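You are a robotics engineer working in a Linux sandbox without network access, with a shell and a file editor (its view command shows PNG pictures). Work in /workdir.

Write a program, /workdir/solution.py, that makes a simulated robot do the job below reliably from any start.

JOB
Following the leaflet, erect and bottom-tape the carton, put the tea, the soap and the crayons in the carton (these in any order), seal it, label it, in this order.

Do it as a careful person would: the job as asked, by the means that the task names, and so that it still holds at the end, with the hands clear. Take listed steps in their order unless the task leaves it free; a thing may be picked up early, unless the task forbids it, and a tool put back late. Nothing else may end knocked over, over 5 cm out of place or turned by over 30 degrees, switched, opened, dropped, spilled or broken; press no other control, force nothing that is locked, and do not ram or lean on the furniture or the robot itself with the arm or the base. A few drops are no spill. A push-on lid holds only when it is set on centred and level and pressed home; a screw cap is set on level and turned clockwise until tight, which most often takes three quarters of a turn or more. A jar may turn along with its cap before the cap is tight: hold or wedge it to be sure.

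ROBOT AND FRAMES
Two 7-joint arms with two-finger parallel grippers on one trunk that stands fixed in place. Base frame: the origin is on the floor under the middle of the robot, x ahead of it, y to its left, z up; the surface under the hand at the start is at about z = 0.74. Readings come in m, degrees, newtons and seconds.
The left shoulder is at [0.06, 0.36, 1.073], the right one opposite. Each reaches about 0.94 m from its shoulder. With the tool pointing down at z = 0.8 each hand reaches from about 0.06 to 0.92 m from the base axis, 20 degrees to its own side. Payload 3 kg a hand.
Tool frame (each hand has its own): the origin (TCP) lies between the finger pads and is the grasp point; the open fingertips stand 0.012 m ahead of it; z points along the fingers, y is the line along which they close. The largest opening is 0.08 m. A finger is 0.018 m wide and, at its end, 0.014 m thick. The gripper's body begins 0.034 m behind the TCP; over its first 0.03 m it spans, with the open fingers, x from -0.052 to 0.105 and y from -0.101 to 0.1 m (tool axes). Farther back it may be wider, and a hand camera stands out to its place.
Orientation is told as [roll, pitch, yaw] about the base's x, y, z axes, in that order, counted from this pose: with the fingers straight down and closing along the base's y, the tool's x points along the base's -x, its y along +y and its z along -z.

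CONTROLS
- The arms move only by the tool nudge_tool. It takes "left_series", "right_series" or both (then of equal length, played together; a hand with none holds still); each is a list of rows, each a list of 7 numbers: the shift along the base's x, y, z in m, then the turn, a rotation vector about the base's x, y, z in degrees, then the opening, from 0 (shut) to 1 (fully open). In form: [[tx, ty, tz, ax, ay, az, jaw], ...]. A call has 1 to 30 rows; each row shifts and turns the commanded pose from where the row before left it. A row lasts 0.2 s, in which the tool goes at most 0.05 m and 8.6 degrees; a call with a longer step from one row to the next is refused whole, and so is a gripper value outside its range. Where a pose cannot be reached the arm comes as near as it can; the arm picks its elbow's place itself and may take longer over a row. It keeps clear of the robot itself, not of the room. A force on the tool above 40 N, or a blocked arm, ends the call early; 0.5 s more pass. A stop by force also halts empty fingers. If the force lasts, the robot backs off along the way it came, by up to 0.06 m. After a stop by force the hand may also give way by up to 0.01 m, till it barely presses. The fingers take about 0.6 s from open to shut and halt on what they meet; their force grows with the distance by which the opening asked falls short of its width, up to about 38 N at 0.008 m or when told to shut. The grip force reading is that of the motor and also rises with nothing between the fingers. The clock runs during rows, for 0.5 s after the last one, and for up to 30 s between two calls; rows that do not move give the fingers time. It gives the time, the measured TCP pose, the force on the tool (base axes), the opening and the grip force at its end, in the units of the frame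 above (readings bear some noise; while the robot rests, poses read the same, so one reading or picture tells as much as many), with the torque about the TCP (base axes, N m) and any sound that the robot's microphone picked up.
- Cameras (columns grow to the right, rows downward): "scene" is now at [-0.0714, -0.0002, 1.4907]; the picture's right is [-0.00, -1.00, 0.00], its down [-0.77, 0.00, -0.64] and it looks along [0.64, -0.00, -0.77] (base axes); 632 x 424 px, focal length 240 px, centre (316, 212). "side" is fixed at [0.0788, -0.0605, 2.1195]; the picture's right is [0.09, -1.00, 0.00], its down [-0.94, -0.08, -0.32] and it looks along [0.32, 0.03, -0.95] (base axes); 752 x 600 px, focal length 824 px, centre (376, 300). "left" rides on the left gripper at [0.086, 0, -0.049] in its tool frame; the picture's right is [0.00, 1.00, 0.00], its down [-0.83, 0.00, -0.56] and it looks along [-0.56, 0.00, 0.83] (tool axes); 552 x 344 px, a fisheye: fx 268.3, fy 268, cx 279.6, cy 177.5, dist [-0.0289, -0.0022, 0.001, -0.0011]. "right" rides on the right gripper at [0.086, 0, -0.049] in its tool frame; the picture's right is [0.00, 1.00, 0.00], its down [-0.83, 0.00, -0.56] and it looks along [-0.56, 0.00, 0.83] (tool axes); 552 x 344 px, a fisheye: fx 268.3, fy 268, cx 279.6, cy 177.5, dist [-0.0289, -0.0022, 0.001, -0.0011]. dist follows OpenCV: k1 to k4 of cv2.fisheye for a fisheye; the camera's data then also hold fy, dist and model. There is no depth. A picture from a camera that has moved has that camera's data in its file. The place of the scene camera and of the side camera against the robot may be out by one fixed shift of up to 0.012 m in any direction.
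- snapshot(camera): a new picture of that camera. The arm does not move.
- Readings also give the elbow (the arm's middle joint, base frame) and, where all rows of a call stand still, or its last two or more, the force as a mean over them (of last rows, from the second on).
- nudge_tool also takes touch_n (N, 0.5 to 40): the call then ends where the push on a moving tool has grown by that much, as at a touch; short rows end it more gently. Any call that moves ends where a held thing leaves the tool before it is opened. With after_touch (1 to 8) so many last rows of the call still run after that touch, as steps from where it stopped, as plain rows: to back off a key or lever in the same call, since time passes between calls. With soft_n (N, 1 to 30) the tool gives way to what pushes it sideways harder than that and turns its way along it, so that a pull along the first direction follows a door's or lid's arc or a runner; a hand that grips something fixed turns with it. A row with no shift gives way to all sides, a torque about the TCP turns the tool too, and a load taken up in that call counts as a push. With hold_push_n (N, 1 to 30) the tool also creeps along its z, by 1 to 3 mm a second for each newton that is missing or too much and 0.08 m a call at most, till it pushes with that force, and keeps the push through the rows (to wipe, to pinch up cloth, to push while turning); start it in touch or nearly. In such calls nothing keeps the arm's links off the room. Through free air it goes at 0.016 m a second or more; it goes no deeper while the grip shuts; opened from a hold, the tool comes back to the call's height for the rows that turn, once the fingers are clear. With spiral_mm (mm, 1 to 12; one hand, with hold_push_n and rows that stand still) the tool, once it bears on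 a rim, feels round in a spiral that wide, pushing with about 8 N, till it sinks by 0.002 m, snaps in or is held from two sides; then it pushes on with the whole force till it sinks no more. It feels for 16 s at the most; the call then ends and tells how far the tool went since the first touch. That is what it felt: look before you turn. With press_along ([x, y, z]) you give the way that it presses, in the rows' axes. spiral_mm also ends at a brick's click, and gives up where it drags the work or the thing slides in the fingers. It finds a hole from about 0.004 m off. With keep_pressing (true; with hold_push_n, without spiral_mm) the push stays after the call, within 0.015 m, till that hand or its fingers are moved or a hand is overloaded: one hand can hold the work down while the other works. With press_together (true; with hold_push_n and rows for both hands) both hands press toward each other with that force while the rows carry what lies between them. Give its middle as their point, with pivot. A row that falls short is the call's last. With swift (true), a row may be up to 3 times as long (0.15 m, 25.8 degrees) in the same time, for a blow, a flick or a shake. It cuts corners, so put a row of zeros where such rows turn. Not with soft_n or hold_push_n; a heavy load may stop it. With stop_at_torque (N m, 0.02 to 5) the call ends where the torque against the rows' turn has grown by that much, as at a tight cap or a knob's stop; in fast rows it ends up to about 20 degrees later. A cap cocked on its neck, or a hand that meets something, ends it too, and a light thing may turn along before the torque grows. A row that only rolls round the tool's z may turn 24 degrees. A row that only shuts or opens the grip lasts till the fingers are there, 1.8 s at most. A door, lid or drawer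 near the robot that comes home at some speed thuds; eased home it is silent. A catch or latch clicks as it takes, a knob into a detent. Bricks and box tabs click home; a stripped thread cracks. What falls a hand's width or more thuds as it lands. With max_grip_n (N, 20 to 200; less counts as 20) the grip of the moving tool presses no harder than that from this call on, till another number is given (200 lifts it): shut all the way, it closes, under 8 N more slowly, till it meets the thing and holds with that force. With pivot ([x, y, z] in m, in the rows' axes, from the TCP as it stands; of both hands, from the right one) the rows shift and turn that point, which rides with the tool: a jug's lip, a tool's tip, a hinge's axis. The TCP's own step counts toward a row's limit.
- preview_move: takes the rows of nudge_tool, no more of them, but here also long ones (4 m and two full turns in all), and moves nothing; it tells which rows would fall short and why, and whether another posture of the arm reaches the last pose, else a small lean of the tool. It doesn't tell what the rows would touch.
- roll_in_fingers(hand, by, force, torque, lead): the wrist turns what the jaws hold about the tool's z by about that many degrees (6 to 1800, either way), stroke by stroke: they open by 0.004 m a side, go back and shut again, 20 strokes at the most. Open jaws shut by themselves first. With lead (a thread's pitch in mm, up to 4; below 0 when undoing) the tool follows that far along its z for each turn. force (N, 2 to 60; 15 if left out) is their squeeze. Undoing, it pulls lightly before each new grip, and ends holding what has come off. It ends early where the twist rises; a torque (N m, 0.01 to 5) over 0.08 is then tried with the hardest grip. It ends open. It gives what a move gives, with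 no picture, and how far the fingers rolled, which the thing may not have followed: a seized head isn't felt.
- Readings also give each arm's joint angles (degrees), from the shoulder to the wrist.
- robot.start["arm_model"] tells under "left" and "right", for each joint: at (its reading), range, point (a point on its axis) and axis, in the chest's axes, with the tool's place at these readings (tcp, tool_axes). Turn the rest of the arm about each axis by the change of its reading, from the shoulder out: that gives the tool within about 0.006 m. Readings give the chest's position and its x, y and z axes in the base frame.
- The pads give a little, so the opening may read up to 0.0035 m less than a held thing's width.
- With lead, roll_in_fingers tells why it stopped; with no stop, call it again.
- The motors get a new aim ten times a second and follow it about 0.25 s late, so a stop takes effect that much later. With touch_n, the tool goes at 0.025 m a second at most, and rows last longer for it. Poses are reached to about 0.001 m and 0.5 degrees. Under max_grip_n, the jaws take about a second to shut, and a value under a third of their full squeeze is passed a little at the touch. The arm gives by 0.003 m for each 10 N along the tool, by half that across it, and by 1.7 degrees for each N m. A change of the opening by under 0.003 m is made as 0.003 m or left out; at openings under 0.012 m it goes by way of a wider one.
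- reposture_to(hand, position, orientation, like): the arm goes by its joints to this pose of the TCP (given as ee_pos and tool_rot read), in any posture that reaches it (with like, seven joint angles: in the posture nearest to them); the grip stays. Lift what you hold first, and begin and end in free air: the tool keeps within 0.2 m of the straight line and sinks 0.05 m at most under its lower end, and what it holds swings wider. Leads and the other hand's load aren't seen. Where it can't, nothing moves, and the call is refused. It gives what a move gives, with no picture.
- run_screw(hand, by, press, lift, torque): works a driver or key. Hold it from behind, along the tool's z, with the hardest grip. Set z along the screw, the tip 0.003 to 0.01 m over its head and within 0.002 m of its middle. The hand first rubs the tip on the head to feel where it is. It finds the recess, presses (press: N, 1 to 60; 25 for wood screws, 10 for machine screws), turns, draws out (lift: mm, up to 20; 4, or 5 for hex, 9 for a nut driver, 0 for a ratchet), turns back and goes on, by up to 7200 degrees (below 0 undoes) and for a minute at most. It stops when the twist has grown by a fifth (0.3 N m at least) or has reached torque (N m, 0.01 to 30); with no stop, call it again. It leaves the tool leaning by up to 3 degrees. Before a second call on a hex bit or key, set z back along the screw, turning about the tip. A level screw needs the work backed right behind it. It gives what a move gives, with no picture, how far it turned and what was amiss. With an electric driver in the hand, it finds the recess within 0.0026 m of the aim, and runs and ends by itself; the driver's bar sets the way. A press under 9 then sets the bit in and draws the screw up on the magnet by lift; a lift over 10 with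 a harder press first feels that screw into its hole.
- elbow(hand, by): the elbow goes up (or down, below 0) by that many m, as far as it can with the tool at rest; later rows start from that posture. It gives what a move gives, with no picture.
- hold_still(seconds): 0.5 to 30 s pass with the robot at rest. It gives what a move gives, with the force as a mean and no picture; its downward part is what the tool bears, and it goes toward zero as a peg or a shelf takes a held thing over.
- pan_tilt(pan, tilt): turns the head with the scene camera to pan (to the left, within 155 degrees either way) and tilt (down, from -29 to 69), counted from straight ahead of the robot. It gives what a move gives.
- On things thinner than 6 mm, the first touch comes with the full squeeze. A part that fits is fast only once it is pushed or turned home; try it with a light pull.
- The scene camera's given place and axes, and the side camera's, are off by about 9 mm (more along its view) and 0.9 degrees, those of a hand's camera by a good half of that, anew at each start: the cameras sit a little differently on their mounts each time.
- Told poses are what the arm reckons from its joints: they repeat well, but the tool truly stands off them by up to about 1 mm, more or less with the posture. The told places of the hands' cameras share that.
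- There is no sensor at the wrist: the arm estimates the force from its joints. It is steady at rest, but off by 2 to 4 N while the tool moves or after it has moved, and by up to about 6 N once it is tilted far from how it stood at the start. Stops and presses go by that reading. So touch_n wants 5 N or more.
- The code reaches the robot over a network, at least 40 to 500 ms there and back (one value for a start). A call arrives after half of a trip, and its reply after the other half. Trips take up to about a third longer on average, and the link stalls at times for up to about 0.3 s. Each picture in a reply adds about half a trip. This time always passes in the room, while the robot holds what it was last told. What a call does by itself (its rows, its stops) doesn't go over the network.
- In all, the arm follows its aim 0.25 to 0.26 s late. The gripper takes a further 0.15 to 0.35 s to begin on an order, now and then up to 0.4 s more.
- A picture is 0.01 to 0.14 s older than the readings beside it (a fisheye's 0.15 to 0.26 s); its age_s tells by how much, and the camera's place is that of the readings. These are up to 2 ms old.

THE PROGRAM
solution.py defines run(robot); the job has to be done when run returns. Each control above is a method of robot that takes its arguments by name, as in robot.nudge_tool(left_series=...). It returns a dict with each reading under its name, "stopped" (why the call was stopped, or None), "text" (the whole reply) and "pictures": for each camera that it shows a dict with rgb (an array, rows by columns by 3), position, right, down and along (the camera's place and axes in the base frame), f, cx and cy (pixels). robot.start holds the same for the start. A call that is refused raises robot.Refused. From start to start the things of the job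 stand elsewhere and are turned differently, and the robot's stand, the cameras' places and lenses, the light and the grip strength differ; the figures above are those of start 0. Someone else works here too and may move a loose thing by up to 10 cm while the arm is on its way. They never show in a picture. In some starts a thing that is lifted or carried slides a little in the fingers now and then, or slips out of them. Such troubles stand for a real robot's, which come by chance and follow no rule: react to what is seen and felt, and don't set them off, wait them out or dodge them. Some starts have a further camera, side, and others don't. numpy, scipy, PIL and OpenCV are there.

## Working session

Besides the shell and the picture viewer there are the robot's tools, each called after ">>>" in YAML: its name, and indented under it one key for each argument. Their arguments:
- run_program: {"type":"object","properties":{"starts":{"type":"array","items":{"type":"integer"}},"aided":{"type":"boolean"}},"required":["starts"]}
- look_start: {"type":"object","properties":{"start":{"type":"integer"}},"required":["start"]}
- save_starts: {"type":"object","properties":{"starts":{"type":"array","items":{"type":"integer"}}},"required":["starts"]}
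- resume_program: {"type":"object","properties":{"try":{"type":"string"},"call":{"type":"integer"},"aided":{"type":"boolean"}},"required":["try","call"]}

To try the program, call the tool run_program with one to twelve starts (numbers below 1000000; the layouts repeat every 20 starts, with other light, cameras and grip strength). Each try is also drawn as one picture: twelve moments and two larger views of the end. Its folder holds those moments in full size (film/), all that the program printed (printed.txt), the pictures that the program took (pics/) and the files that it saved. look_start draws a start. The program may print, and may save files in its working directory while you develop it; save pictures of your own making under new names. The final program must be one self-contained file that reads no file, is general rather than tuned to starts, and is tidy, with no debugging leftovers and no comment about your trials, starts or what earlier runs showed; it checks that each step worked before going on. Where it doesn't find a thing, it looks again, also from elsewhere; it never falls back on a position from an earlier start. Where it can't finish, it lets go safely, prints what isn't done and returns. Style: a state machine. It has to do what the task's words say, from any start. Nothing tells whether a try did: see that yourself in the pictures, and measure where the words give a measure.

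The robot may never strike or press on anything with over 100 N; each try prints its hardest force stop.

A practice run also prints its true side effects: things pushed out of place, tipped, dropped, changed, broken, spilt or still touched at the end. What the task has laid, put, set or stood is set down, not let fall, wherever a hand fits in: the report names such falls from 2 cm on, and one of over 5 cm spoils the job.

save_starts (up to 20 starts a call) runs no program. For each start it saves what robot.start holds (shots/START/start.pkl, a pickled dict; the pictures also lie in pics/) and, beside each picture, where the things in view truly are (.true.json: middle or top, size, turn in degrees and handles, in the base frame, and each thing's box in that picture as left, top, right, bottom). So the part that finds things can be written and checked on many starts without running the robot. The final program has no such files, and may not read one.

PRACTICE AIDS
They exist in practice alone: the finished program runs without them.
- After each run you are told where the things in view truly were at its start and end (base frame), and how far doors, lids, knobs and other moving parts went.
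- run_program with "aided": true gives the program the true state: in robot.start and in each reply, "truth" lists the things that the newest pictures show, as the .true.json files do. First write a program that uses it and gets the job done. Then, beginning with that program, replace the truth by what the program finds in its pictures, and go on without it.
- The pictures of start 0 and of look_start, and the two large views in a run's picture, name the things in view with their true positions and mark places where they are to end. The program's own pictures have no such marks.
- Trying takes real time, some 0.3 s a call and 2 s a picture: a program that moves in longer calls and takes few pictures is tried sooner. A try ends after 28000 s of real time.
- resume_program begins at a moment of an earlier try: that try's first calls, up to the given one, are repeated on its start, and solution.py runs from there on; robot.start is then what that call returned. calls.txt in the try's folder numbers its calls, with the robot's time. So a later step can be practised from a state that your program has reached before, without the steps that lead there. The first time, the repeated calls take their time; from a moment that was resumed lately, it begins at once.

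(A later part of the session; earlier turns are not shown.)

>>> run_program:
  starts: [84,90,94,93,80,81,82,85,88,91,92,97]
  aided: true

```text
start 84: the program ran to its end; ended at 1342 s after 664 calls; force stops 0; side effects: none; picture: runs/086_start84/film.png
truly, at the start (base frame, m): carton middle [0.559, 0.389, 0.742], turned 0.0 degrees; tea middle [0.534, 0.15, 0.77], turned 125.0 degrees; carton inside top [0.559, 0.345, 0.813], turned 0.0 degrees; soap middle [0.57, 0.039, 0.757], turned -109.0 degrees; crayons middle [0.454, -0.15, 0.754], turned 48.0 degrees; return waybill middle [0.602, -0.144, 0.815], turned -65.0 degrees; label feeder middle [0.626, -0.133, 0.777], turned -65.0 degrees; carton left wall middle [0.528, 0.389, 0.748], turned to 2.0 degrees (shut 90.0, open 0.0); carton left top flap middle [0.528, 0.472, 0.748], turned to 0.0 degrees (shut 90.0, open 0.0); carton left bottom flap middle [0.529, 0.307, 0.748], turned to 0.0 degrees (shut 90.0, open 0.0); carton front top flap middle [0.558, 0.476, 0.742], turned to 0.0 degrees (shut 90.0, open 0.0); carton front bottom flap middle [0.559, 0.303, 0.742], turned to 0.0 degrees (shut 90.0, open 0.0); carton back wall middle [0.698, 0.39, 0.751], turned to 178.0 degrees (shut 90.0, open 0.0); carton back top flap middle [0.698, 0.477, 0.751], turned to 0.0 degrees (shut 90.0, open 0.0); carton back bottom flap middle [0.699, 0.304, 0.751], turned to 0.0 degrees (shut 90.0, open 0.0); carton right bottom flap middle [0.729, 0.308, 0.744], turned to -0.0 degrees (shut 90.0, open 0.0)
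truly, at the end (base frame, m): carton middle [0.519, 0.121, 0.792], turned -9.0 degrees; tea middle [0.458, 0.059, 0.777], turned -100.0 degrees; carton inside top [0.508, 0.05, 0.748], turned -9.0 degrees; soap middle [0.55, 0.045, 0.764], turned -100.0 degrees; crayons middle [0.552, 0.045, 0.795], turned 81.0 degrees; return waybill middle [0.513, 0.086, 0.845], turned 80.0 degrees
truly, parts that move: carton left wall turns from 90 (shut) to 0 (open) degrees: 2 at the start, 2 to 135 on the way, 87.4 at the end; carton left top flap turns from 90 (shut) to 0 (open) degrees: 0 at the start, -0.9 to 109.6 on the way, 89.9 at the end; carton left bottom flap turns from 90 (shut) to 0 (open) degrees: 0 at the start, 0 to 110.4 on the way, 89.7 at the end; carton front top flap turns from 90 (shut) to 0 (open) degrees: 0 at the start, -115.3 to 90.9 on the way, 90.2 at the end; carton front bottom flap turns from 90 (shut) to 0 (open) degrees: 0 at the start, -78.4 to 90.9 on the way, 90 at the end; carton back wall turns from 90 (shut) to 0 (open) degrees: 178 at the start, 45 to 178 on the way, 92.6 at the end; carton back top flap turns from 90 (shut) to 0 (open) degrees: 0 at the start, -116.1 to 90.3 on the way, 90.2 at the end; carton back bottom flap turns from 90 (shut) to 0 (open) degrees: 0 at the start, -79.5 to 90.3 on the way, 90 at the end
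pack: the crayons has been moved
The carton is packed, sealed and labelled.

start 90: the program ran to its end; ended at 1200 s after 606 calls; force stops 0; side effects: none; picture: runs/086_start90/film.png
truly, at the start (base frame, m): tea middle [0.734, -0.096, 0.77], turned 19.0 degrees; carton inside top [0.594, 0.245, 0.813], turned -88.0 degrees; soap middle [0.515, -0.2, 0.757], turned -90.0 degrees; crayons middle [0.497, -0.355, 0.754], turned -38.0 degrees; return waybill middle [0.665, -0.24, 0.815], turned -90.0 degrees; label feeder middle [0.691, -0.24, 0.777], turned -90.0 degrees; carton left bottom flap middle [0.555, 0.274, 0.748], turned to 0.0 degrees (shut 90.0, open 0.0); carton left wall middle [0.637, 0.277, 0.748], turned to 2.0 degrees (shut 90.0, open 0.0); carton front bottom flap middle [0.552, 0.244, 0.742], turned to 0.0 degrees (shut 90.0, open 0.0); carton back bottom flap middle [0.557, 0.104, 0.751], turned to 0.0 degrees (shut 90.0, open 0.0); carton back wall middle [0.644, 0.107, 0.751], turned to 178.0 degrees (shut 90.0, open 0.0); carton left top flap middle [0.72, 0.28, 0.748], turned to 0.0 degrees (shut 90.0, open 0.0); carton front top flap middle [0.725, 0.25, 0.742], turned to 0.0 degrees (shut 90.0, open 0.0); carton right bottom flap middle [0.562, 0.074, 0.744], turned to -0.0 degrees (shut 90.0, open 0.0); carton right wall middle [0.645, 0.077, 0.744], turned to 2.0 degrees (shut 90.0, open 0.0); carton back top flap middle [0.73, 0.11, 0.751], turned to 0.0 degrees (shut 90.0, open 0.0)
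truly, at the end (base frame, m): carton middle [0.546, 0.091, 0.792], turned 2.0 degrees; tea middle [0.499, 0.019, 0.777], turned 92.0 degrees; carton inside top [0.549, 0.019, 0.748], turned 2.0 degrees; soap middle [0.591, 0.022, 0.764], turned -88.0 degrees; return waybill middle [0.548, 0.051, 0.845], turned 92.0 degrees
truly, parts that move: carton left bottom flap turns from 90 (shut) to 0 (open) degrees: 0 at the start, 0 to 111.3 on the way, 89.7 at the end; carton left wall turns from 90 (shut) to 0 (open) degrees: 2 at the start, 2 to 135 on the way, 87.2 at the end; carton front bottom flap turns from 90 (shut) to 0 (open) degrees: 0 at the start, -79 to 91 on the way, 90 at the end; carton back bottom flap turns from 90 (shut) to 0 (open) degrees: 0 at the start, -79.7 to 90.5 on the way, 90 at the end; carton back wall turns from 90 (shut) to 0 (open) degrees: 178 at the start, 45 to 178 on the way, 92.8 at the end; carton left top flap turns from 90 (shut) to 0 (open) degrees: 0 at the start, -1.4 to 111.6 on the way, 89.9 at the end; carton front top flap turns from 90 (shut) to 0 (open) degrees: 0 at the start, -116.1 to 91 on the way, 90.2 at the end; carton right bottom flap turns from 90 (shut) to 0 (open) degrees: -0 at the start, -0 to 107.6 on the way, 89.7 at the end
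The carton is packed, sealed and labelled.

start 94: the program ran to its end; ended at 1421 s after 649 calls; force stops 0; side effects: none; picture: runs/086_start94/film.png
truly, at the start (base frame, m): carton middle [0.456, 0.254, 0.742], turned -6.0 degrees; tea middle [0.515, -0.09, 0.77], turned 55.0 degrees; carton inside top [0.451, 0.209, 0.813], turned -6.0 degrees; soap middle [0.623, -0.059, 0.757], turned 162.0 degrees; crayons middle [0.444, -0.225, 0.754], turned -91.0 degrees; return waybill middle [0.59, -0.257, 0.815], turned -111.0 degrees; label feeder middle [0.615, -0.266, 0.777], turned -111.0 degrees; carton back wall middle [0.595, 0.24, 0.751], turned to 178.0 degrees (shut 90.0, open 0.0); carton back top flap middle [0.603, 0.326, 0.751], turned to 0.0 degrees (shut 90.0, open 0.0); carton back bottom flap middle [0.587, 0.154, 0.751], turned to 0.0 degrees (shut 90.0, open 0.0); carton right bottom flap middle [0.617, 0.155, 0.744], turned to -0.0 degrees (shut 90.0, open 0.0); carton front top flap middle [0.464, 0.34, 0.742], turned to 0.0 degrees (shut 90.0, open 0.0); carton left wall middle [0.426, 0.257, 0.748], turned to 2.0 degrees (shut 90.0, open 0.0); red tape gun middle [0.597, 0.472, 0.769], turned -10.0 degrees; carton left top flap middle [0.434, 0.339, 0.748], turned to 0.0 degrees (shut 90.0, open 0.0); carton front bottom flap middle [0.447, 0.168, 0.742], turned to 0.0 degrees (shut 90.0, open 0.0)
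truly, at the end (base frame, m): carton middle [0.47, 0.111, 0.792], turned -10.0 degrees; tea middle [0.408, 0.05, 0.777], turned -100.0 degrees; carton inside top [0.458, 0.04, 0.748], turned -10.0 degrees; soap middle [0.5, 0.035, 0.764], turned 80.0 degrees; crayons middle [0.502, 0.035, 0.795], turned -99.0 degrees; return waybill middle [0.462, 0.072, 0.845], turned 80.0 degrees; label feeder middle [0.615, -0.266, 0.777], turned -111.0 degrees; red tape gun middle [0.598, 0.474, 0.769], turned -11.0 degrees
truly, parts that move: carton back wall turns from 90 (shut) to 0 (open) degrees: 178 at the start, 45 to 178 on the way, 92.8 at the end; carton back top flap turns from 90 (shut) to 0 (open) degrees: 0 at the start, -114.6 to 90.3 on the way, 90.1 at the end; carton back bottom flap turns from 90 (shut) to 0 (open) degrees: 0 at the start, -79 to 90.3 on the way, 90 at the end; carton right bottom flap turns from 90 (shut) to 0 (open) degrees: -0 at the start, -0 to 108.1 on the way, 89.7 at the end; carton front top flap turns from 90 (shut) to 0 (open) degrees: 0 at the start, -116.8 to 90.9 on the way, 90.2 at the end; carton left wall turns from 90 (shut) to 0 (open) degrees: 2 at the start, 2 to 135 on the way, 87.2 at the end; carton left top flap turns from 90 (shut) to 0 (open) degrees: 0 at the start, -1.3 to 109.4 on the way, 89.9 at the end; carton front bottom flap turns from 90 (shut) to 0 (open) degrees: 0 at the start, -78.3 to 90.9 on the way, 90 at the end
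The carton is packed, sealed and labelled.

start 93: the program ran to its end; ended at 1302 s after 654 calls; force stops 0; side effects: none; picture: runs/086_start93/film.png
truly, at the start (base frame, m): carton middle [0.638, 0.242, 0.742], turned 93.0 degrees; tea middle [0.61, 0.072, 0.77], turned -47.0 degrees; carton inside top [0.682, 0.244, 0.813], turned 93.0 degrees; soap middle [0.554, -0.193, 0.757], turned 145.0 degrees; crayons middle [0.536, -0.05, 0.754], turned 23.0 degrees; return waybill middle [0.664, -0.109, 0.815], turned -89.0 degrees; label feeder middle [0.691, -0.108, 0.777], turned -89.0 degrees; carton back top flap middle [0.544, 0.376, 0.751], turned to 0.0 degrees (shut 90.0, open 0.0); carton back wall middle [0.63, 0.381, 0.751], turned to 178.0 degrees (shut 90.0, open 0.0); carton front top flap middle [0.552, 0.237, 0.742], turned to 0.0 degrees (shut 90.0, open 0.0); carton left top flap middle [0.557, 0.207, 0.748], turned to 0.0 degrees (shut 90.0, open 0.0); carton left wall middle [0.64, 0.212, 0.748], turned to 2.0 degrees (shut 90.0, open 0.0); carton back bottom flap middle [0.716, 0.386, 0.751], turned to 0.0 degrees (shut 90.0, open 0.0); carton front bottom flap middle [0.724, 0.247, 0.742], turned to 0.0 degrees (shut 90.0, open 0.0); carton left bottom flap middle [0.722, 0.216, 0.748], turned to 0.0 degrees (shut 90.0, open 0.0); red tape gun middle [0.603, 0.586, 0.769], turned 12.0 degrees
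truly, at the end (base frame, m): carton middle [0.518, 0.211, 0.792], turned -10.0 degrees; tea middle [0.457, 0.15, 0.777], turned 81.0 degrees; carton inside top [0.506, 0.14, 0.748], turned -10.0 degrees; soap middle [0.545, 0.134, 0.764], turned 81.0 degrees; crayons middle [0.55, 0.134, 0.795], turned -99.0 degrees; return waybill middle [0.511, 0.172, 0.845], turned 80.0 degrees; red tape gun middle [0.606, 0.592, 0.769], turned 11.0 degrees
truly, parts that move: carton back top flap turns from 90 (shut) to 0 (open) degrees: 0 at the start, -115.4 to 90.3 on the way, 90.2 at the end; carton back wall turns from 90 (shut) to 0 (open) degrees: 178 at the start, 45 to 178 on the way, 92.7 at the end; carton front top flap turns from 90 (shut) to 0 (open) degrees: 0 at the start, -115.7 to 90.9 on the way, 90.2 at the end; carton left top flap turns from 90 (shut) to 0 (open) degrees: 0 at the start, -1 to 110.3 on the way, 89.9 at the end; carton left wall turns from 90 (shut) to 0 (open) degrees: 2 at the start, 2 to 135 on the way, 87.3 at the end; carton back bottom flap turns from 90 (shut) to 0 (open) degrees: 0 at the start, -80.4 to 90.3 on the way, 90 at the end; carton front bottom flap turns from 90 (shut) to 0 (open) degrees: 0 at the start, -77.6 to 91 on the way, 90 at the end; carton left bottom flap turns from 90 (shut) to 0 (open) degrees: 0 at the start, 0 to 112.1 on the way, 89.7 at the end
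make_room: the tea has been moved
The carton is packed, sealed and labelled.

start 80: the program ran to its end; ended at 1164 s after 599 calls; force stops 0; side effects: none; picture: runs/086_start80/film.png
truly, at the start (base frame, m): tea middle [0.581, -0.371, 0.77], turned 52.0 degrees; carton inside top [0.425, 0.201, 0.813], turned -102.0 degrees; soap middle [0.509, -0.199, 0.757], turned 20.0 degrees; crayons middle [0.409, -0.327, 0.754], turned -161.0 degrees; return waybill middle [0.69, -0.245, 0.815], turned -68.0 degrees; label feeder middle [0.714, -0.235, 0.777], turned -68.0 degrees; carton left top flap middle [0.556, 0.205, 0.748], turned to 0.0 degrees (shut 90.0, open 0.0); carton front top flap middle [0.553, 0.174, 0.742], turned to 0.0 degrees (shut 90.0, open 0.0); leaflet middle [0.843, 0.19, 0.873], turned -89.0 degrees; carton left wall middle [0.475, 0.222, 0.748], turned to 2.0 degrees (shut 90.0, open 0.0); carton back top flap middle [0.525, 0.038, 0.751], turned to 0.0 degrees (shut 90.0, open 0.0); carton right top flap middle [0.515, 0.009, 0.744], turned to -0.0 degrees (shut 90.0, open 0.0); carton back wall middle [0.44, 0.055, 0.751], turned to 178.0 degrees (shut 90.0, open 0.0); carton left bottom flap middle [0.394, 0.238, 0.748], turned to 0.0 degrees (shut 90.0, open 0.0); red tape gun middle [0.544, 0.414, 0.769], turned 2.0 degrees; carton right wall middle [0.434, 0.025, 0.744], turned to 2.0 degrees (shut 90.0, open 0.0)
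truly, at the end (base frame, m): carton middle [0.48, 0.029, 0.792], turned 1.0 degrees; tea middle [0.431, -0.04, 0.777], turned -90.0 degrees; crayons middle [0.527, -0.04, 0.795], turned 91.0 degrees; return waybill middle [0.481, -0.006, 0.845], turned 91.0 degrees; carton back top flap middle [0.488, -0.078, 0.843], turned to 90.2 degrees (shut 90.0, open 0.0); carton left top flap middle [0.418, -0.042, 0.839], turned to 89.9 degrees (shut 90.0, open 0.0); carton back wall middle [0.489, -0.114, 0.792], turned to 92.8 degrees (shut 90.0, open 0.0); carton right top flap middle [0.551, -0.043, 0.839], turned to 89.9 degrees (shut 90.0, open 0.0); red tape gun middle [0.547, 0.416, 0.769], turned 2.0 degrees; carton front top flap middle [0.481, -0.006, 0.843], turned to 90.2 degrees (shut 90.0, open 0.0)
truly, parts that move: carton left top flap turns from 90 (shut) to 0 (open) degrees: 0 at the start, -0.9 to 110.4 on the way, 89.9 at the end; carton front top flap turns from 90 (shut) to 0 (open) degrees: 0 at the start, -116.6 to 90.9 on the way, 90.2 at the end; carton left wall turns from 90 (shut) to 0 (open) degrees: 2 at the start, 2 to 135 on the way, 87.2 at the end; carton back top flap turns from 90 (shut) to 0 (open) degrees: 0 at the start, -115.9 to 90.3 on the way, 90.2 at the end; carton right top flap turns from 90 (shut) to 0 (open) degrees: -0 at the start, -0 to 107.9 on the way, 89.9 at the end; carton back wall turns from 90 (shut) to 0 (open) degrees: 178 at the start, 45 to 178 on the way, 92.8 at the end; carton left bottom flap turns from 90 (shut) to 0 (open) degrees: 0 at the start, 0 to 112.7 on the way, 89.7 at the end; carton right wall turns from 90 (shut) to 0 (open) degrees: 2 at the start, 2 to 135 on the way, 87.2 at the end
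The carton is packed, sealed and labelled.

start 81: the program ran to its end; ended at 1221 s after 628 calls; force stops 0; side effects: none; picture: runs/086_start81/film.png
truly, at the start (base frame, m): tea middle [0.42, -0.2, 0.77], turned -17.0 degrees; carton inside top [0.413, 0.143, 0.813], turned -105.0 degrees; soap middle [0.334, -0.179, 0.757], turned 11.0 degrees; crayons middle [0.365, -0.383, 0.754], turned 88.0 degrees; return waybill middle [0.541, -0.24, 0.815], turned -119.0 degrees; label feeder middle [0.564, -0.253, 0.777], turned -119.0 degrees; leaflet middle [0.765, 0.065, 0.873], turned -88.0 degrees; carton left top flap middle [0.544, 0.139, 0.748], turned to 0.0 degrees (shut 90.0, open 0.0); carton front top flap middle [0.54, 0.109, 0.742], turned to 0.0 degrees (shut 90.0, open 0.0); carton left wall middle [0.464, 0.16, 0.748], turned to 2.0 degrees (shut 90.0, open 0.0); carton right top flap middle [0.492, -0.054, 0.744], turned to -0.0 degrees (shut 90.0, open 0.0); carton back top flap middle [0.504, -0.026, 0.751], turned to 0.0 degrees (shut 90.0, open 0.0); carton left bottom flap middle [0.385, 0.182, 0.748], turned to 0.0 degrees (shut 90.0, open 0.0); carton right wall middle [0.413, -0.033, 0.744], turned to 2.0 degrees (shut 90.0, open 0.0); red tape gun middle [0.485, 0.408, 0.769], turned 4.0 degrees; carton back wall middle [0.42, -0.004, 0.751], turned to 178.0 degrees (shut 90.0, open 0.0)
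truly, at the end (base frame, m): carton middle [0.406, 0.149, 0.792], turned 1.0 degrees; tea middle [0.36, 0.077, 0.777], turned 91.0 degrees; carton inside top [0.407, 0.078, 0.748], turned 1.0 degrees; soap middle [0.45, 0.078, 0.764], turned -88.0 degrees; crayons middle [0.452, 0.08, 0.795], turned -89.0 degrees; return waybill middle [0.406, 0.111, 0.845], turned 91.0 degrees; label feeder middle [0.564, -0.253, 0.777], turned -119.0 degrees; red tape gun middle [0.486, 0.408, 0.769], turned 4.0 degrees
truly, parts that move: carton left top flap turns from 90 (shut) to 0 (open) degrees: 0 at the start, -0.8 to 109.8 on the way, 89.9 at the end; carton front top flap turns from 90 (shut) to 0 (open) degrees: 0 at the start, -117.3 to 90.9 on the way, 90.2 at the end; carton left wall turns from 90 (shut) to 0 (open) degrees: 2 at the start, 2 to 135 on the way, 87.2 at the end; carton right top flap turns from 90 (shut) to 0 (open) degrees: -0 at the start, -0 to 107.9 on the way, 89.9 at the end; carton back top flap turns from 90 (shut) to 0 (open) degrees: 0 at the start, -116.1 to 90.3 on the way, 90.1 at the end; carton left bottom flap turns from 90 (shut) to 0 (open) degrees: 0 at the start, 0 to 112.8 on the way, 89.7 at the end; carton right wall turns from 90 (shut) to 0 (open) degrees: 2 at the start, 2 to 135 on the way, 87.2 at the end; carton back wall turns from 90 (shut) to 0 (open) degrees: 178 at the start, 45 to 178 on the way, 92.8 at the end
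The carton is packed, sealed and labelled.

start 82: the program ran to its end; ended at 1219 s after 635 calls; force stops 0; side effects: none; picture: runs/086_start82/film.png
truly, at the start (base frame, m): tea middle [0.558, -0.022, 0.77], turned -33.0 degrees; carton inside top [0.51, 0.291, 0.813], turned -132.0 degrees; soap middle [0.382, -0.027, 0.757], turned -80.0 degrees; crayons middle [0.375, -0.27, 0.754], turned 69.0 degrees; return waybill middle [0.513, -0.205, 0.815], turned -69.0 degrees; carton front bottom flap middle [0.479, 0.319, 0.742], turned to 0.0 degrees (shut 90.0, open 0.0); carton left bottom flap middle [0.502, 0.339, 0.748], turned to 0.0 degrees (shut 90.0, open 0.0); carton left wall middle [0.563, 0.284, 0.748], turned to 2.0 degrees (shut 90.0, open 0.0); carton back bottom flap middle [0.385, 0.215, 0.751], turned to 0.0 degrees (shut 90.0, open 0.0); carton back wall middle [0.45, 0.157, 0.751], turned to 178.0 degrees (shut 90.0, open 0.0); carton right bottom flap middle [0.368, 0.19, 0.744], turned to -0.0 degrees (shut 90.0, open 0.0); carton right wall middle [0.429, 0.135, 0.744], turned to 2.0 degrees (shut 90.0, open 0.0); carton left top flap middle [0.625, 0.228, 0.748], turned to 0.0 degrees (shut 90.0, open 0.0); carton front top flap middle [0.607, 0.203, 0.742], turned to 0.0 degrees (shut 90.0, open 0.0); carton back top flap middle [0.514, 0.099, 0.751], turned to 0.0 degrees (shut 90.0, open 0.0); carton right top flap middle [0.491, 0.08, 0.744], turned to -0.0 degrees (shut 90.0, open 0.0)
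truly, at the end (base frame, m): carton middle [0.476, 0.179, 0.792], turned -14.0 degrees; tea middle [0.41, 0.124, 0.777], turned 75.0 degrees; carton inside top [0.459, 0.11, 0.748], turned -14.0 degrees; soap middle [0.5, 0.101, 0.764], turned -105.0 degrees; crayons middle [0.502, 0.101, 0.795], turned -104.0 degrees; return waybill middle [0.467, 0.142, 0.845], turned 75.0 degrees; label feeder middle [0.538, -0.196, 0.777], turned -69.0 degrees; red tape gun middle [0.598, 0.529, 0.769], turned 3.0 degrees
truly, parts that move: carton front bottom flap turns from 90 (shut) to 0 (open) degrees: 0 at the start, -77.8 to 90.9 on the way, 90 at the end; carton left bottom flap turns from 90 (shut) to 0 (open) degrees: 0 at the start, 0 to 108.7 on the way, 89.7 at the end; carton left wall turns from 90 (shut) to 0 (open) degrees: 2 at the start, 2 to 135 on the way, 87.6 at the end; carton back bottom flap turns from 90 (shut) to 0 (open) degrees: 0 at the start, -81.2 to 90.4 on the way, 90 at the end; carton back wall turns from 90 (shut) to 0 (open) degrees: 178 at the start, 45 to 178 on the way, 92.4 at the end; carton right bottom flap turns from 90 (shut) to 0 (open) degrees: -0 at the start, -0 to 109.7 on the way, 89.8 at the end; carton right wall turns from 90 (shut) to 0 (open) degrees: 2 at the start, 2 to 135 on the way, 87.6 at the end; carton left top flap turns from 90 (shut) to 0 (open) degrees: 0 at the start, -1.2 to 109.2 on the way, 89.9 at the end
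The carton is packed, sealed and labelled.

start 85: the program ran to its end; ended at 1457 s after 713 calls; force stops 0; side effects: none; picture: runs/086_start85/film.png
truly, at the start (base frame, m): tea middle [0.694, -0.08, 0.77], turned 84.0 degrees; carton inside top [0.527, 0.257, 0.813], turned -108.0 degrees; soap middle [0.446, -0.202, 0.757], turned -64.0 degrees; crayons middle [0.468, -0.385, 0.754], turned -136.0 degrees; return waybill middle [0.615, -0.24, 0.815], turned -90.0 degrees; label feeder middle [0.641, -0.24, 0.777], turned -90.0 degrees; carton left wall middle [0.579, 0.271, 0.748], turned to 2.0 degrees (shut 90.0, open 0.0); carton left bottom flap middle [0.5, 0.298, 0.748], turned to 0.0 degrees (shut 90.0, open 0.0); carton front bottom flap middle [0.487, 0.27, 0.742], turned to 0.0 degrees (shut 90.0, open 0.0); carton left top flap middle [0.657, 0.245, 0.748], turned to 0.0 degrees (shut 90.0, open 0.0); carton front top flap middle [0.651, 0.216, 0.742], turned to 0.0 degrees (shut 90.0, open 0.0); carton back wall middle [0.525, 0.11, 0.751], turned to 178.0 degrees (shut 90.0, open 0.0); carton back bottom flap middle [0.443, 0.137, 0.751], turned to 0.0 degrees (shut 90.0, open 0.0); red tape gun middle [0.584, 0.454, 0.769], turned 10.0 degrees; carton back top flap middle [0.607, 0.083, 0.751], turned to 0.0 degrees (shut 90.0, open 0.0); carton right wall middle [0.515, 0.081, 0.744], turned to 2.0 degrees (shut 90.0, open 0.0)
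truly, at the end (base frame, m): carton middle [0.51, 0.112, 0.792], turned -2.0 degrees; tea middle [0.46, 0.042, 0.777], turned -92.0 degrees; carton inside top [0.507, 0.04, 0.748], turned -2.0 degrees; soap middle [0.549, 0.04, 0.764], turned -92.0 degrees; crayons middle [0.555, 0.038, 0.795], turned 88.0 degrees; return waybill middle [0.51, 0.073, 0.845], turned 88.0 degrees; label feeder middle [0.641, -0.24, 0.777], turned -90.0 degrees; red tape gun middle [0.592, 0.453, 0.769], turned 10.0 degrees
truly, parts that move: carton left wall turns from 90 (shut) to 0 (open) degrees: 2 at the start, 2 to 135 on the way, 88.1 at the end; carton left bottom flap turns from 90 (shut) to 0 (open) degrees: 0 at the start, 0 to 114.3 on the way, 89.7 at the end; carton front bottom flap turns from 90 (shut) to 0 (open) degrees: 0 at the start, -77.5 to 91 on the way, 90 at the end; carton left top flap turns from 90 (shut) to 0 (open) degrees: 0 at the start, -0.8 to 109 on the way, 89.9 at the end; carton front top flap turns from 90 (shut) to 0 (open) degrees: 0 at the start, -116.8 to 91.1 on the way, 90.2 at the end; carton back wall turns from 90 (shut) to 0 (open) degrees: 178 at the start, 45 to 178 on the way, 91.9 at the end; carton back bottom flap turns from 90 (shut) to 0 (open) degrees: 0 at the start, -81.8 to 90.3 on the way, 90 at the end; carton back top flap turns from 90 (shut) to 0 (open) degrees: 0 at the start, -114.3 to 90.3 on the way, 90.1 at the end
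stand_up: the bottom flap is not between the fingers
return_gun: stopped (left hand): the held thing left the tool; the commanded pose is now the measured one
replace_gun: stopped in row 8 (left hand): the held thing left the tool; the commanded pose is now the measured one
replace_gun: stopped in row 8 (left hand): the held thing left the tool; the commanded pose is now the measured one
The carton is packed, sealed and labelled.

start 88: the program ran to its end; ended at 1222 s after 671 calls; force stops 0; side effects: none; picture: runs/086_start88/film.png
truly, at the start (base frame, m): carton middle [0.484, 0.354, 0.742], turned -3.0 degrees; tea middle [0.412, -0.183, 0.77], turned 117.0 degrees; carton inside top [0.482, 0.309, 0.813], turned -3.0 degrees; soap middle [0.493, 0.098, 0.757], turned -126.0 degrees; crayons middle [0.385, 0.07, 0.754], turned 18.0 degrees; return waybill middle [0.538, -0.064, 0.815], turned -108.0 degrees; carton left top flap middle [0.458, 0.438, 0.748], turned to 0.0 degrees (shut 90.0, open 0.0); carton front top flap middle [0.488, 0.44, 0.742], turned to 0.0 degrees (shut 90.0, open 0.0); red tape gun middle [0.569, 0.573, 0.769], turned 10.0 degrees; carton left wall middle [0.454, 0.355, 0.748], turned to 2.0 degrees (shut 90.0, open 0.0); carton back top flap middle [0.628, 0.433, 0.751], turned to 0.0 degrees (shut 90.0, open 0.0); carton back wall middle [0.624, 0.347, 0.751], turned to 178.0 degrees (shut 90.0, open 0.0); label feeder middle [0.563, -0.072, 0.777], turned -108.0 degrees; carton left bottom flap middle [0.45, 0.273, 0.748], turned to 0.0 degrees (shut 90.0, open 0.0); carton front bottom flap middle [0.48, 0.268, 0.742], turned to 0.0 degrees (shut 90.0, open 0.0); carton back bottom flap middle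 [0.62, 0.261, 0.751], turned to 0.0 degrees (shut 90.0, open 0.0)
truly, at the end (base frame, m): carton middle [0.484, 0.28, 0.792], turned -14.0 degrees; tea middle [0.418, 0.225, 0.777], turned -104.0 degrees; carton inside top [0.467, 0.21, 0.748], turned -14.0 degrees; soap middle [0.506, 0.203, 0.764], turned -103.0 degrees; crayons middle [0.511, 0.201, 0.795], turned -104.0 degrees; return waybill middle [0.476, 0.24, 0.845], turned 78.0 degrees; red tape gun middle [0.566, 0.573, 0.769], turned 16.0 degrees
truly, parts that move: carton left top flap turns from 90 (shut) to 0 (open) degrees: 0 at the start, -1 to 109.4 on the way, 89.9 at the end; carton front top flap turns from 90 (shut) to 0 (open) degrees: 0 at the start, -116 to 90.9 on the way, 90.2 at the end; carton left wall turns from 90 (shut) to 0 (open) degrees: 2 at the start, 2 to 135 on the way, 87.2 at the end; carton back top flap turns from 90 (shut) to 0 (open) degrees: 0 at the start, -114.6 to 90.3 on the way, 90.2 at the end; carton back wall turns from 90 (shut) to 0 (open) degrees: 178 at the start, 45 to 178 on the way, 92.8 at the end; carton left bottom flap turns from 90 (shut) to 0 (open) degrees: 0 at the start, 0 to 112.8 on the way, 89.7 at the end; carton front bottom flap turns from 90 (shut) to 0 (open) degrees: 0 at the start, -78.1 to 91 on the way, 90 at the end; carton back bottom flap turns from 90 (shut) to 0 (open) degrees: 0 at the start, -79.8 to 90.5 on the way, 90 at the end
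make_room: stopped in row 4 (right hand): the held thing left the tool; the commanded pose is now the measured one
make_room: stopped (right hand): the held thing left the tool; the commanded pose is now the measured one
The carton is packed, sealed and labelled.

start 91: the program ran to its end; ended at 1196 s after 654 calls; force stops 0; side effects: none; picture: runs/086_start91/film.png
truly, at the start (base frame, m): tea middle [0.57, 0.043, 0.77], turned 74.0 degrees; carton inside top [0.509, 0.436, 0.813], turned -124.0 degrees; soap middle [0.445, -0.042, 0.757], turned -42.0 degrees; crayons middle [0.564, -0.207, 0.754], turned -105.0 degrees; return waybill middle [0.586, -0.089, 0.815], turned -92.0 degrees; carton back bottom flap middle [0.396, 0.344, 0.751], turned to 0.0 degrees (shut 90.0, open 0.0); carton right bottom flap middle [0.382, 0.317, 0.744], turned to -0.0 degrees (shut 90.0, open 0.0); carton back wall middle [0.467, 0.295, 0.751], turned to 178.0 degrees (shut 90.0, open 0.0); carton right wall middle [0.45, 0.27, 0.744], turned to 2.0 degrees (shut 90.0, open 0.0); carton front bottom flap middle [0.474, 0.46, 0.742], turned to 0.0 degrees (shut 90.0, open 0.0); carton left bottom flap middle [0.494, 0.482, 0.748], turned to 0.0 degrees (shut 90.0, open 0.0); carton left wall middle [0.563, 0.436, 0.748], turned to 2.0 degrees (shut 90.0, open 0.0); label feeder middle [0.613, -0.089, 0.777], turned -92.0 degrees; carton back top flap middle [0.539, 0.247, 0.751], turned to 0.0 degrees (shut 90.0, open 0.0); carton right top flap middle [0.519, 0.224, 0.744], turned to -0.0 degrees (shut 90.0, open 0.0); carton front top flap middle [0.617, 0.363, 0.742], turned to 0.0 degrees (shut 90.0, open 0.0)
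truly, at the end (base frame, m): carton middle [0.476, 0.24, 0.792], turned -14.0 degrees; tea middle [0.411, 0.184, 0.777], turned -105.0 degrees; carton inside top [0.458, 0.171, 0.748], turned -14.0 degrees; soap middle [0.498, 0.162, 0.764], turned -104.0 degrees; crayons middle [0.501, 0.162, 0.795], turned 75.0 degrees; return waybill middle [0.463, 0.204, 0.845], turned 74.0 degrees; red tape gun middle [0.583, 0.622, 0.769], turned -3.0 degrees
truly, parts that move: carton back bottom flap turns from 90 (shut) to 0 (open) degrees: 0 at the start, -79.8 to 90.5 on the way, 90 at the end; carton right bottom flap turns from 90 (shut) to 0 (open) degrees: -0 at the start, -0 to 107.1 on the way, 89.8 at the end; carton back wall turns from 90 (shut) to 0 (open) degrees: 178 at the start, 45 to 178 on the way, 92 at the end; carton right wall turns from 90 (shut) to 0 (open) degrees: 2 at the start, 2 to 135 on the way, 88 at the end; carton front bottom flap turns from 90 (shut) to 0 (open) degrees: 0 at the start, -77.4 to 90.9 on the way, 90 at the end; carton left bottom flap turns from 90 (shut) to 0 (open) degrees: 0 at the start, 0 to 109.6 on the way, 89.7 at the end; carton left wall turns from 90 (shut) to 0 (open) degrees: 2 at the start, 2 to 135 on the way, 88 at the end; carton back top flap turns from 90 (shut) to 0 (open) degrees: 0 at the start, -115.3 to 90.3 on the way, 90.2 at the end
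The carton is packed, sealed and labelled.

start 92: the program ran to its end; ended at 1262 s after 684 calls; force stops 0; side effects: none; picture: runs/086_start92/film.png
truly, at the start (base frame, m): tea middle [0.657, -0.116, 0.77], turned 36.0 degrees; carton inside top [0.545, 0.2, 0.813], turned -90.0 degrees; soap middle [0.569, -0.256, 0.757], turned 23.0 degrees; crayons middle [0.522, -0.099, 0.754], turned -78.0 degrees; return waybill middle [0.665, -0.24, 0.815], turned -90.0 degrees; label feeder middle [0.691, -0.24, 0.777], turned -90.0 degrees; carton left bottom flap middle [0.507, 0.23, 0.748], turned to 0.0 degrees (shut 90.0, open 0.0); carton front bottom flap middle [0.504, 0.2, 0.742], turned to 0.0 degrees (shut 90.0, open 0.0); carton left wall middle [0.59, 0.23, 0.748], turned to 2.0 degrees (shut 90.0, open 0.0); carton right bottom flap middle [0.508, 0.03, 0.744], turned to -0.0 degrees (shut 90.0, open 0.0); carton right wall middle [0.59, 0.03, 0.744], turned to 2.0 degrees (shut 90.0, open 0.0); carton back bottom flap middle [0.504, 0.06, 0.751], turned to 0.0 degrees (shut 90.0, open 0.0); carton left top flap middle [0.672, 0.23, 0.748], turned to 0.0 degrees (shut 90.0, open 0.0); carton back wall middle [0.59, 0.06, 0.751], turned to 178.0 degrees (shut 90.0, open 0.0); carton front top flap middle [0.676, 0.2, 0.742], turned to 0.0 degrees (shut 90.0, open 0.0); carton back top flap middle [0.676, 0.06, 0.751], turned to 0.0 degrees (shut 90.0, open 0.0)
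truly, at the end (base frame, m): carton middle [0.547, 0.091, 0.792], turned 1.0 degrees; tea middle [0.498, 0.02, 0.777], turned -89.0 degrees; soap middle [0.589, 0.022, 0.764], turned -90.0 degrees; return waybill middle [0.544, 0.055, 0.845], turned 91.0 degrees; carton back top flap middle [0.554, -0.016, 0.843], turned to 90.2 degrees (shut 90.0, open 0.0)
truly, parts that move: carton left bottom flap turns from 90 (shut) to 0 (open) degrees: 0 at the start, 0 to 112 on the way, 89.7 at the end; carton front bottom flap turns from 90 (shut) to 0 (open) degrees: 0 at the start, -78.9 to 91 on the way, 90 at the end; carton left wall turns from 90 (shut) to 0 (open) degrees: 2 at the start, 2 to 135 on the way, 87.6 at the end; carton right bottom flap turns from 90 (shut) to 0 (open) degrees: -0 at the start, -0 to 107.4 on the way, 89.8 at the end; carton right wall turns from 90 (shut) to 0 (open) degrees: 2 at the start, 2 to 135 on the way, 87.6 at the end; carton back bottom flap turns from 90 (shut) to 0 (open) degrees: 0 at the start, -79 to 90.5 on the way, 90 at the end; carton left top flap turns from 90 (shut) to 0 (open) degrees: 0 at the start, -1.3 to 108.6 on the way, 89.9 at the end; carton back wall turns from 90 (shut) to 0 (open) degrees: 178 at the start, 45 to 178 on the way, 92.4 at the end
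make_room: the tea has been moved
The carton is packed, sealed and labelled.

start 97: the program ran to its end; ended at 1309 s after 636 calls; force stops 0; side effects: none; picture: runs/086_start97/film.png
truly, at the start (base frame, m): carton middle [0.388, 0.231, 0.742], turned -99.0 degrees; tea middle [0.497, -0.058, 0.77], turned 77.0 degrees; carton inside top [0.344, 0.238, 0.813], turned -99.0 degrees; soap middle [0.341, -0.126, 0.757], turned 133.0 degrees; crayons middle [0.335, -0.311, 0.754], turned -4.0 degrees; return waybill middle [0.507, -0.213, 0.815], turned -102.0 degrees; label feeder middle [0.533, -0.218, 0.777], turned -102.0 degrees; red tape gun middle [0.451, 0.509, 0.769], turned 3.0 degrees; carton right top flap middle [0.444, 0.051, 0.744], turned to -0.0 degrees (shut 90.0, open 0.0); carton back top flap middle [0.452, 0.08, 0.751], turned to 0.0 degrees (shut 90.0, open 0.0); carton left top flap middle [0.474, 0.249, 0.748], turned to 0.0 degrees (shut 90.0, open 0.0); leaflet middle [0.722, 0.163, 0.873], turned -96.0 degrees; carton front top flap middle [0.474, 0.218, 0.742], turned to 0.0 degrees (shut 90.0, open 0.0); carton left wall middle [0.393, 0.261, 0.748], turned to 2.0 degrees (shut 90.0, open 0.0); carton right wall middle [0.362, 0.063, 0.744], turned to 2.0 degrees (shut 90.0, open 0.0); carton back wall middle [0.367, 0.093, 0.751], turned to 178.0 degrees (shut 90.0, open 0.0)
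truly, at the end (base frame, m): carton middle [0.386, 0.141, 0.792], turned 1.0 degrees; tea middle [0.336, 0.069, 0.777], turned -89.0 degrees; carton inside top [0.387, 0.069, 0.748], turned 1.0 degrees; soap middle [0.431, 0.07, 0.764], turned 90.0 degrees; crayons middle [0.432, 0.07, 0.795], turned -89.0 degrees; return waybill middle [0.386, 0.104, 0.845], turned 91.0 degrees; red tape gun middle [0.451, 0.511, 0.769], turned 2.0 degrees; label feeder middle [0.532, -0.218, 0.777], turned -101.0 degrees
truly, parts that move: carton right top flap turns from 90 (shut) to 0 (open) degrees: -0 at the start, -0 to 108.4 on the way, 89.9 at the end; carton back top flap turns from 90 (shut) to 0 (open) degrees: 0 at the start, -116.9 to 90.3 on the way, 90.1 at the end; carton left top flap turns from 90 (shut) to 0 (open) degrees: 0 at the start, -0.7 to 110.7 on the way, 89.9 at the end; carton front top flap turns from 90 (shut) to 0 (open) degrees: 0 at the start, -115.1 to 91.1 on the way, 90.2 at the end; carton left wall turns from 90 (shut) to 0 (open) degrees: 2 at the start, 2 to 135 on the way, 87.9 at the end; carton right wall turns from 90 (shut) to 0 (open) degrees: 2 at the start, 2 to 135 on the way, 87.9 at the end; carton back wall turns from 90 (shut) to 0 (open) degrees: 178 at the start, 45 to 178 on the way, 92.1 at the end; carton left bottom flap turns from 90 (shut) to 0 (open) degrees: 0 at the start, 0 to 109.3 on the way, 89.7 at the end
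The carton is packed, sealed and labelled.
```

```bash
cd /workdir; cat B; wc -l src/*; bash S 086 | head -60
```

```text
#!/usr/bin/env python3
"""B [truth] [stop=a,b] [resume=RUN@CALL] [extra=file] | B final"""
import sys, glob, pickle
a = dict((x.split('=') + [''])[:2] for x in sys.argv[1:])
s = '\n\n\n'.join(open(f).read().strip('\n') for f in sorted(glob.glob('/workdir/src/*.py'))) + '\n'
if 'final' not in a:
    res = None
    if 'resume' in a:
        r, c = a['resume'].split('@'); st = pickle.load(open(glob.glob(f'/workdir/runs/{int(r.split("_")[0]):03d}_start{(r+"_*").split("_")[1]}/states.pkl')[0], 'rb'))[int(c)]
        if 'state' in a: st[0]['state'] = a['state']
        res = (int(c), pickle.dumps(st))
    s += f"\nTRUTH = {'truth' in a}; STOP = {a.get('stop', '').split(',')}; RESUME = {res!r}\n"
    s += open('/workdir/dev/h_log.py').read() + open('/workdir/dev/h_truth.py').read()
    if 'extra' in a: s += open(a['extra']).read()
open('/workdir/solution.py', 'w').write(s); compile(s, 'solution.py', 'exec')
  338 src/a_base.py
  141 src/a_pic.py
  272 src/a_shapes.py
  159 src/b_eyes.py
  378 src/c_plan.py
  540 src/d_job.py
 1828 total
# 086_start80 real 1307 cpu 96: mroo mroo lout lout sup squ ptub spr fend fend fsid cen tgun tap rgun tove spr pac pac pac fend fend fsid tgun tap rgun ppar tlab slab dlab fin 
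  599 !! The carton is packed, sealed and labelled.
   f0 g100 g100 l0 l100
# 086_start81 real 1352 cpu 104: mroo mroo mroo lout lout sup squ ptub spr fend fend fsid cen tgun tap rgun tove spr pac pac pac fend fend fsid tgun tap rgun ppar ppar tlab slab dlab fin 
  628 !! The carton is packed, sealed and labelled.
   f0 g100 g100 l0 l0 l100
# 086_start82 real 1387 cpu 104: mroo mroo mroo lout lout sup squ ptub spr fend fend fsid cen tgun tap rgun tove spr pac pac pac fend fend fsid tgun tap rgun ppar ppar tlab slab dlab fin 
  635 !! The carton is packed, sealed and labelled.
   f1 g100 g100 l0 l0 l100
# 086_start84 real 1426 cpu 112: mroo mroo mroo lout lout lout sup squ ptub spr fend fend fsid tgun tap rgun tove spr pac pac pac rec pac fend fend fsid tgun tap rgun ppar ppar tlab slab dlab fin 
  69    see flat  634 391 0.3  ERR 5.2 1.4 -0.1 (0.94, 0.54, 62627, True)
  416 !! pack: the crayons has been moved
  664 !! The carton is packed, sealed and labelled.
   f0 f5 g100 g100 l0 l0 l99
# 086_start85 real 1542 cpu 109: mroo mroo lout lout sup rec mroo lout lout sup squ ptub spr fend fend fsid cen tgun tap rgun tove spr pac pac pac fend fend fsid tgun tap rgun rec rgun rec rgun rec rgun ppar ppar tlab slab dlab fin 
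  78 !! stand_up: the bottom flap is not between the fingers
  571 !! return_gun: stopped (left hand): the held thing left the tool; the commanded pose is now the measured one
  591 !! replace_gun: stopped in row 8 (left hand): the held thing left the tool; the commanded pose is now the measured one
  618 !! replace_gun: stopped in row 8 (left hand): the held thing left the tool; the commanded pose is now the measured one
  713 !! The carton is packed, sealed and labelled.
   f1 f0 g100 g100 l0 l0 l100
# 086_start88 real 1368 cpu 108: mroo rec mroo rec mroo mroo mroo mroo lout lout sup squ ptub spr fend fend fsid cen tgun tap rgun tove spr pac pac pac fend fend fsid tgun tap rgun ppar tlab slab dlab fin 
  37 !! make_room: stopped in row 4 (right hand): the held thing left the tool; the commanded pose is now the measured one
  57 !! make_room: stopped (right hand): the held thing left the tool; the commanded pose is now the measured one
  671 !! The carton is packed, sealed and labelled.
   f1 g100 g100 l0 l100
# 086_start90 real 1321 cpu 94: mroo mroo lout lout sup squ ptub spr fend fend fsid cen tgun tap rgun tove spr pac pac pac fend fend fsid tgun tap rgun ppar ppar tlab slab dlab fin 
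  606 !! The carton is packed, sealed and labelled.
   f0 g100 g100 l0 l0 l100
# 086_start91 real 1361 cpu 107: mroo mroo mroo lout lout sup squ ptub spr fend fend fsid cen tgun tap rgun tove spr pac pac pac pac fend fend fsid tgun tap rgun ppar ppar tlab slab dlab fin 
  654 !! The carton is packed, sealed and labelled.
   f2 g100 g100 l0 l0 l100
# 086_start92 real 1407 cpu 112: mroo rec mroo mroo mroo lout lout sup squ ptub spr fend fend fsid cen tgun tap rgun tove spr pac pac pac pac pac pac fend fend fsid tgun tap rgun ppar ppar tlab slab dlab fin 
  33 !! make_room: the tea has been moved
  684 !! The carton is packed, sealed and labelled.
   f0 g100 g100 l0 l0 l100
# 086_start93 real 1392 cpu 103: mroo rec mroo mroo mroo lout lout sup squ ptub spr fend fend fsid cen tgun tap rgun tove spr pac pac pac fend fend fsid tgun tap rgun ppar ppar tlab slab dlab fin 
  33 !! make_room: the tea has been moved
  654 !! The carton is packed, sealed and labelled.
   f0 g100 g100 l0 l0 l100
# 086_start94 real 1461 cpu 104: mroo mroo mroo mroo lout lout sup squ ptub spr fend fend fsid cen tgun tap rgun tove spr pac pac pac fend fend fsid tgun tap rgun ppar ppar tlab slab dlab fin 
  649 !! The carton is packed, sealed and labelled.
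   f2 g100 g100 l0 l0 l100
# 086_start97 real 1465 cpu 106: mroo mroo mroo lout lout sup squ ptub spr fend fend fsid tgun tap rgun tove spr pac pac pac pac fend fend fsid tgun tap rgun ppar ppar tlab slab dlab fin 
  636 !! The carton is packed, sealed and labelled.
   f0 g100 g100 l0 l0 l100
```

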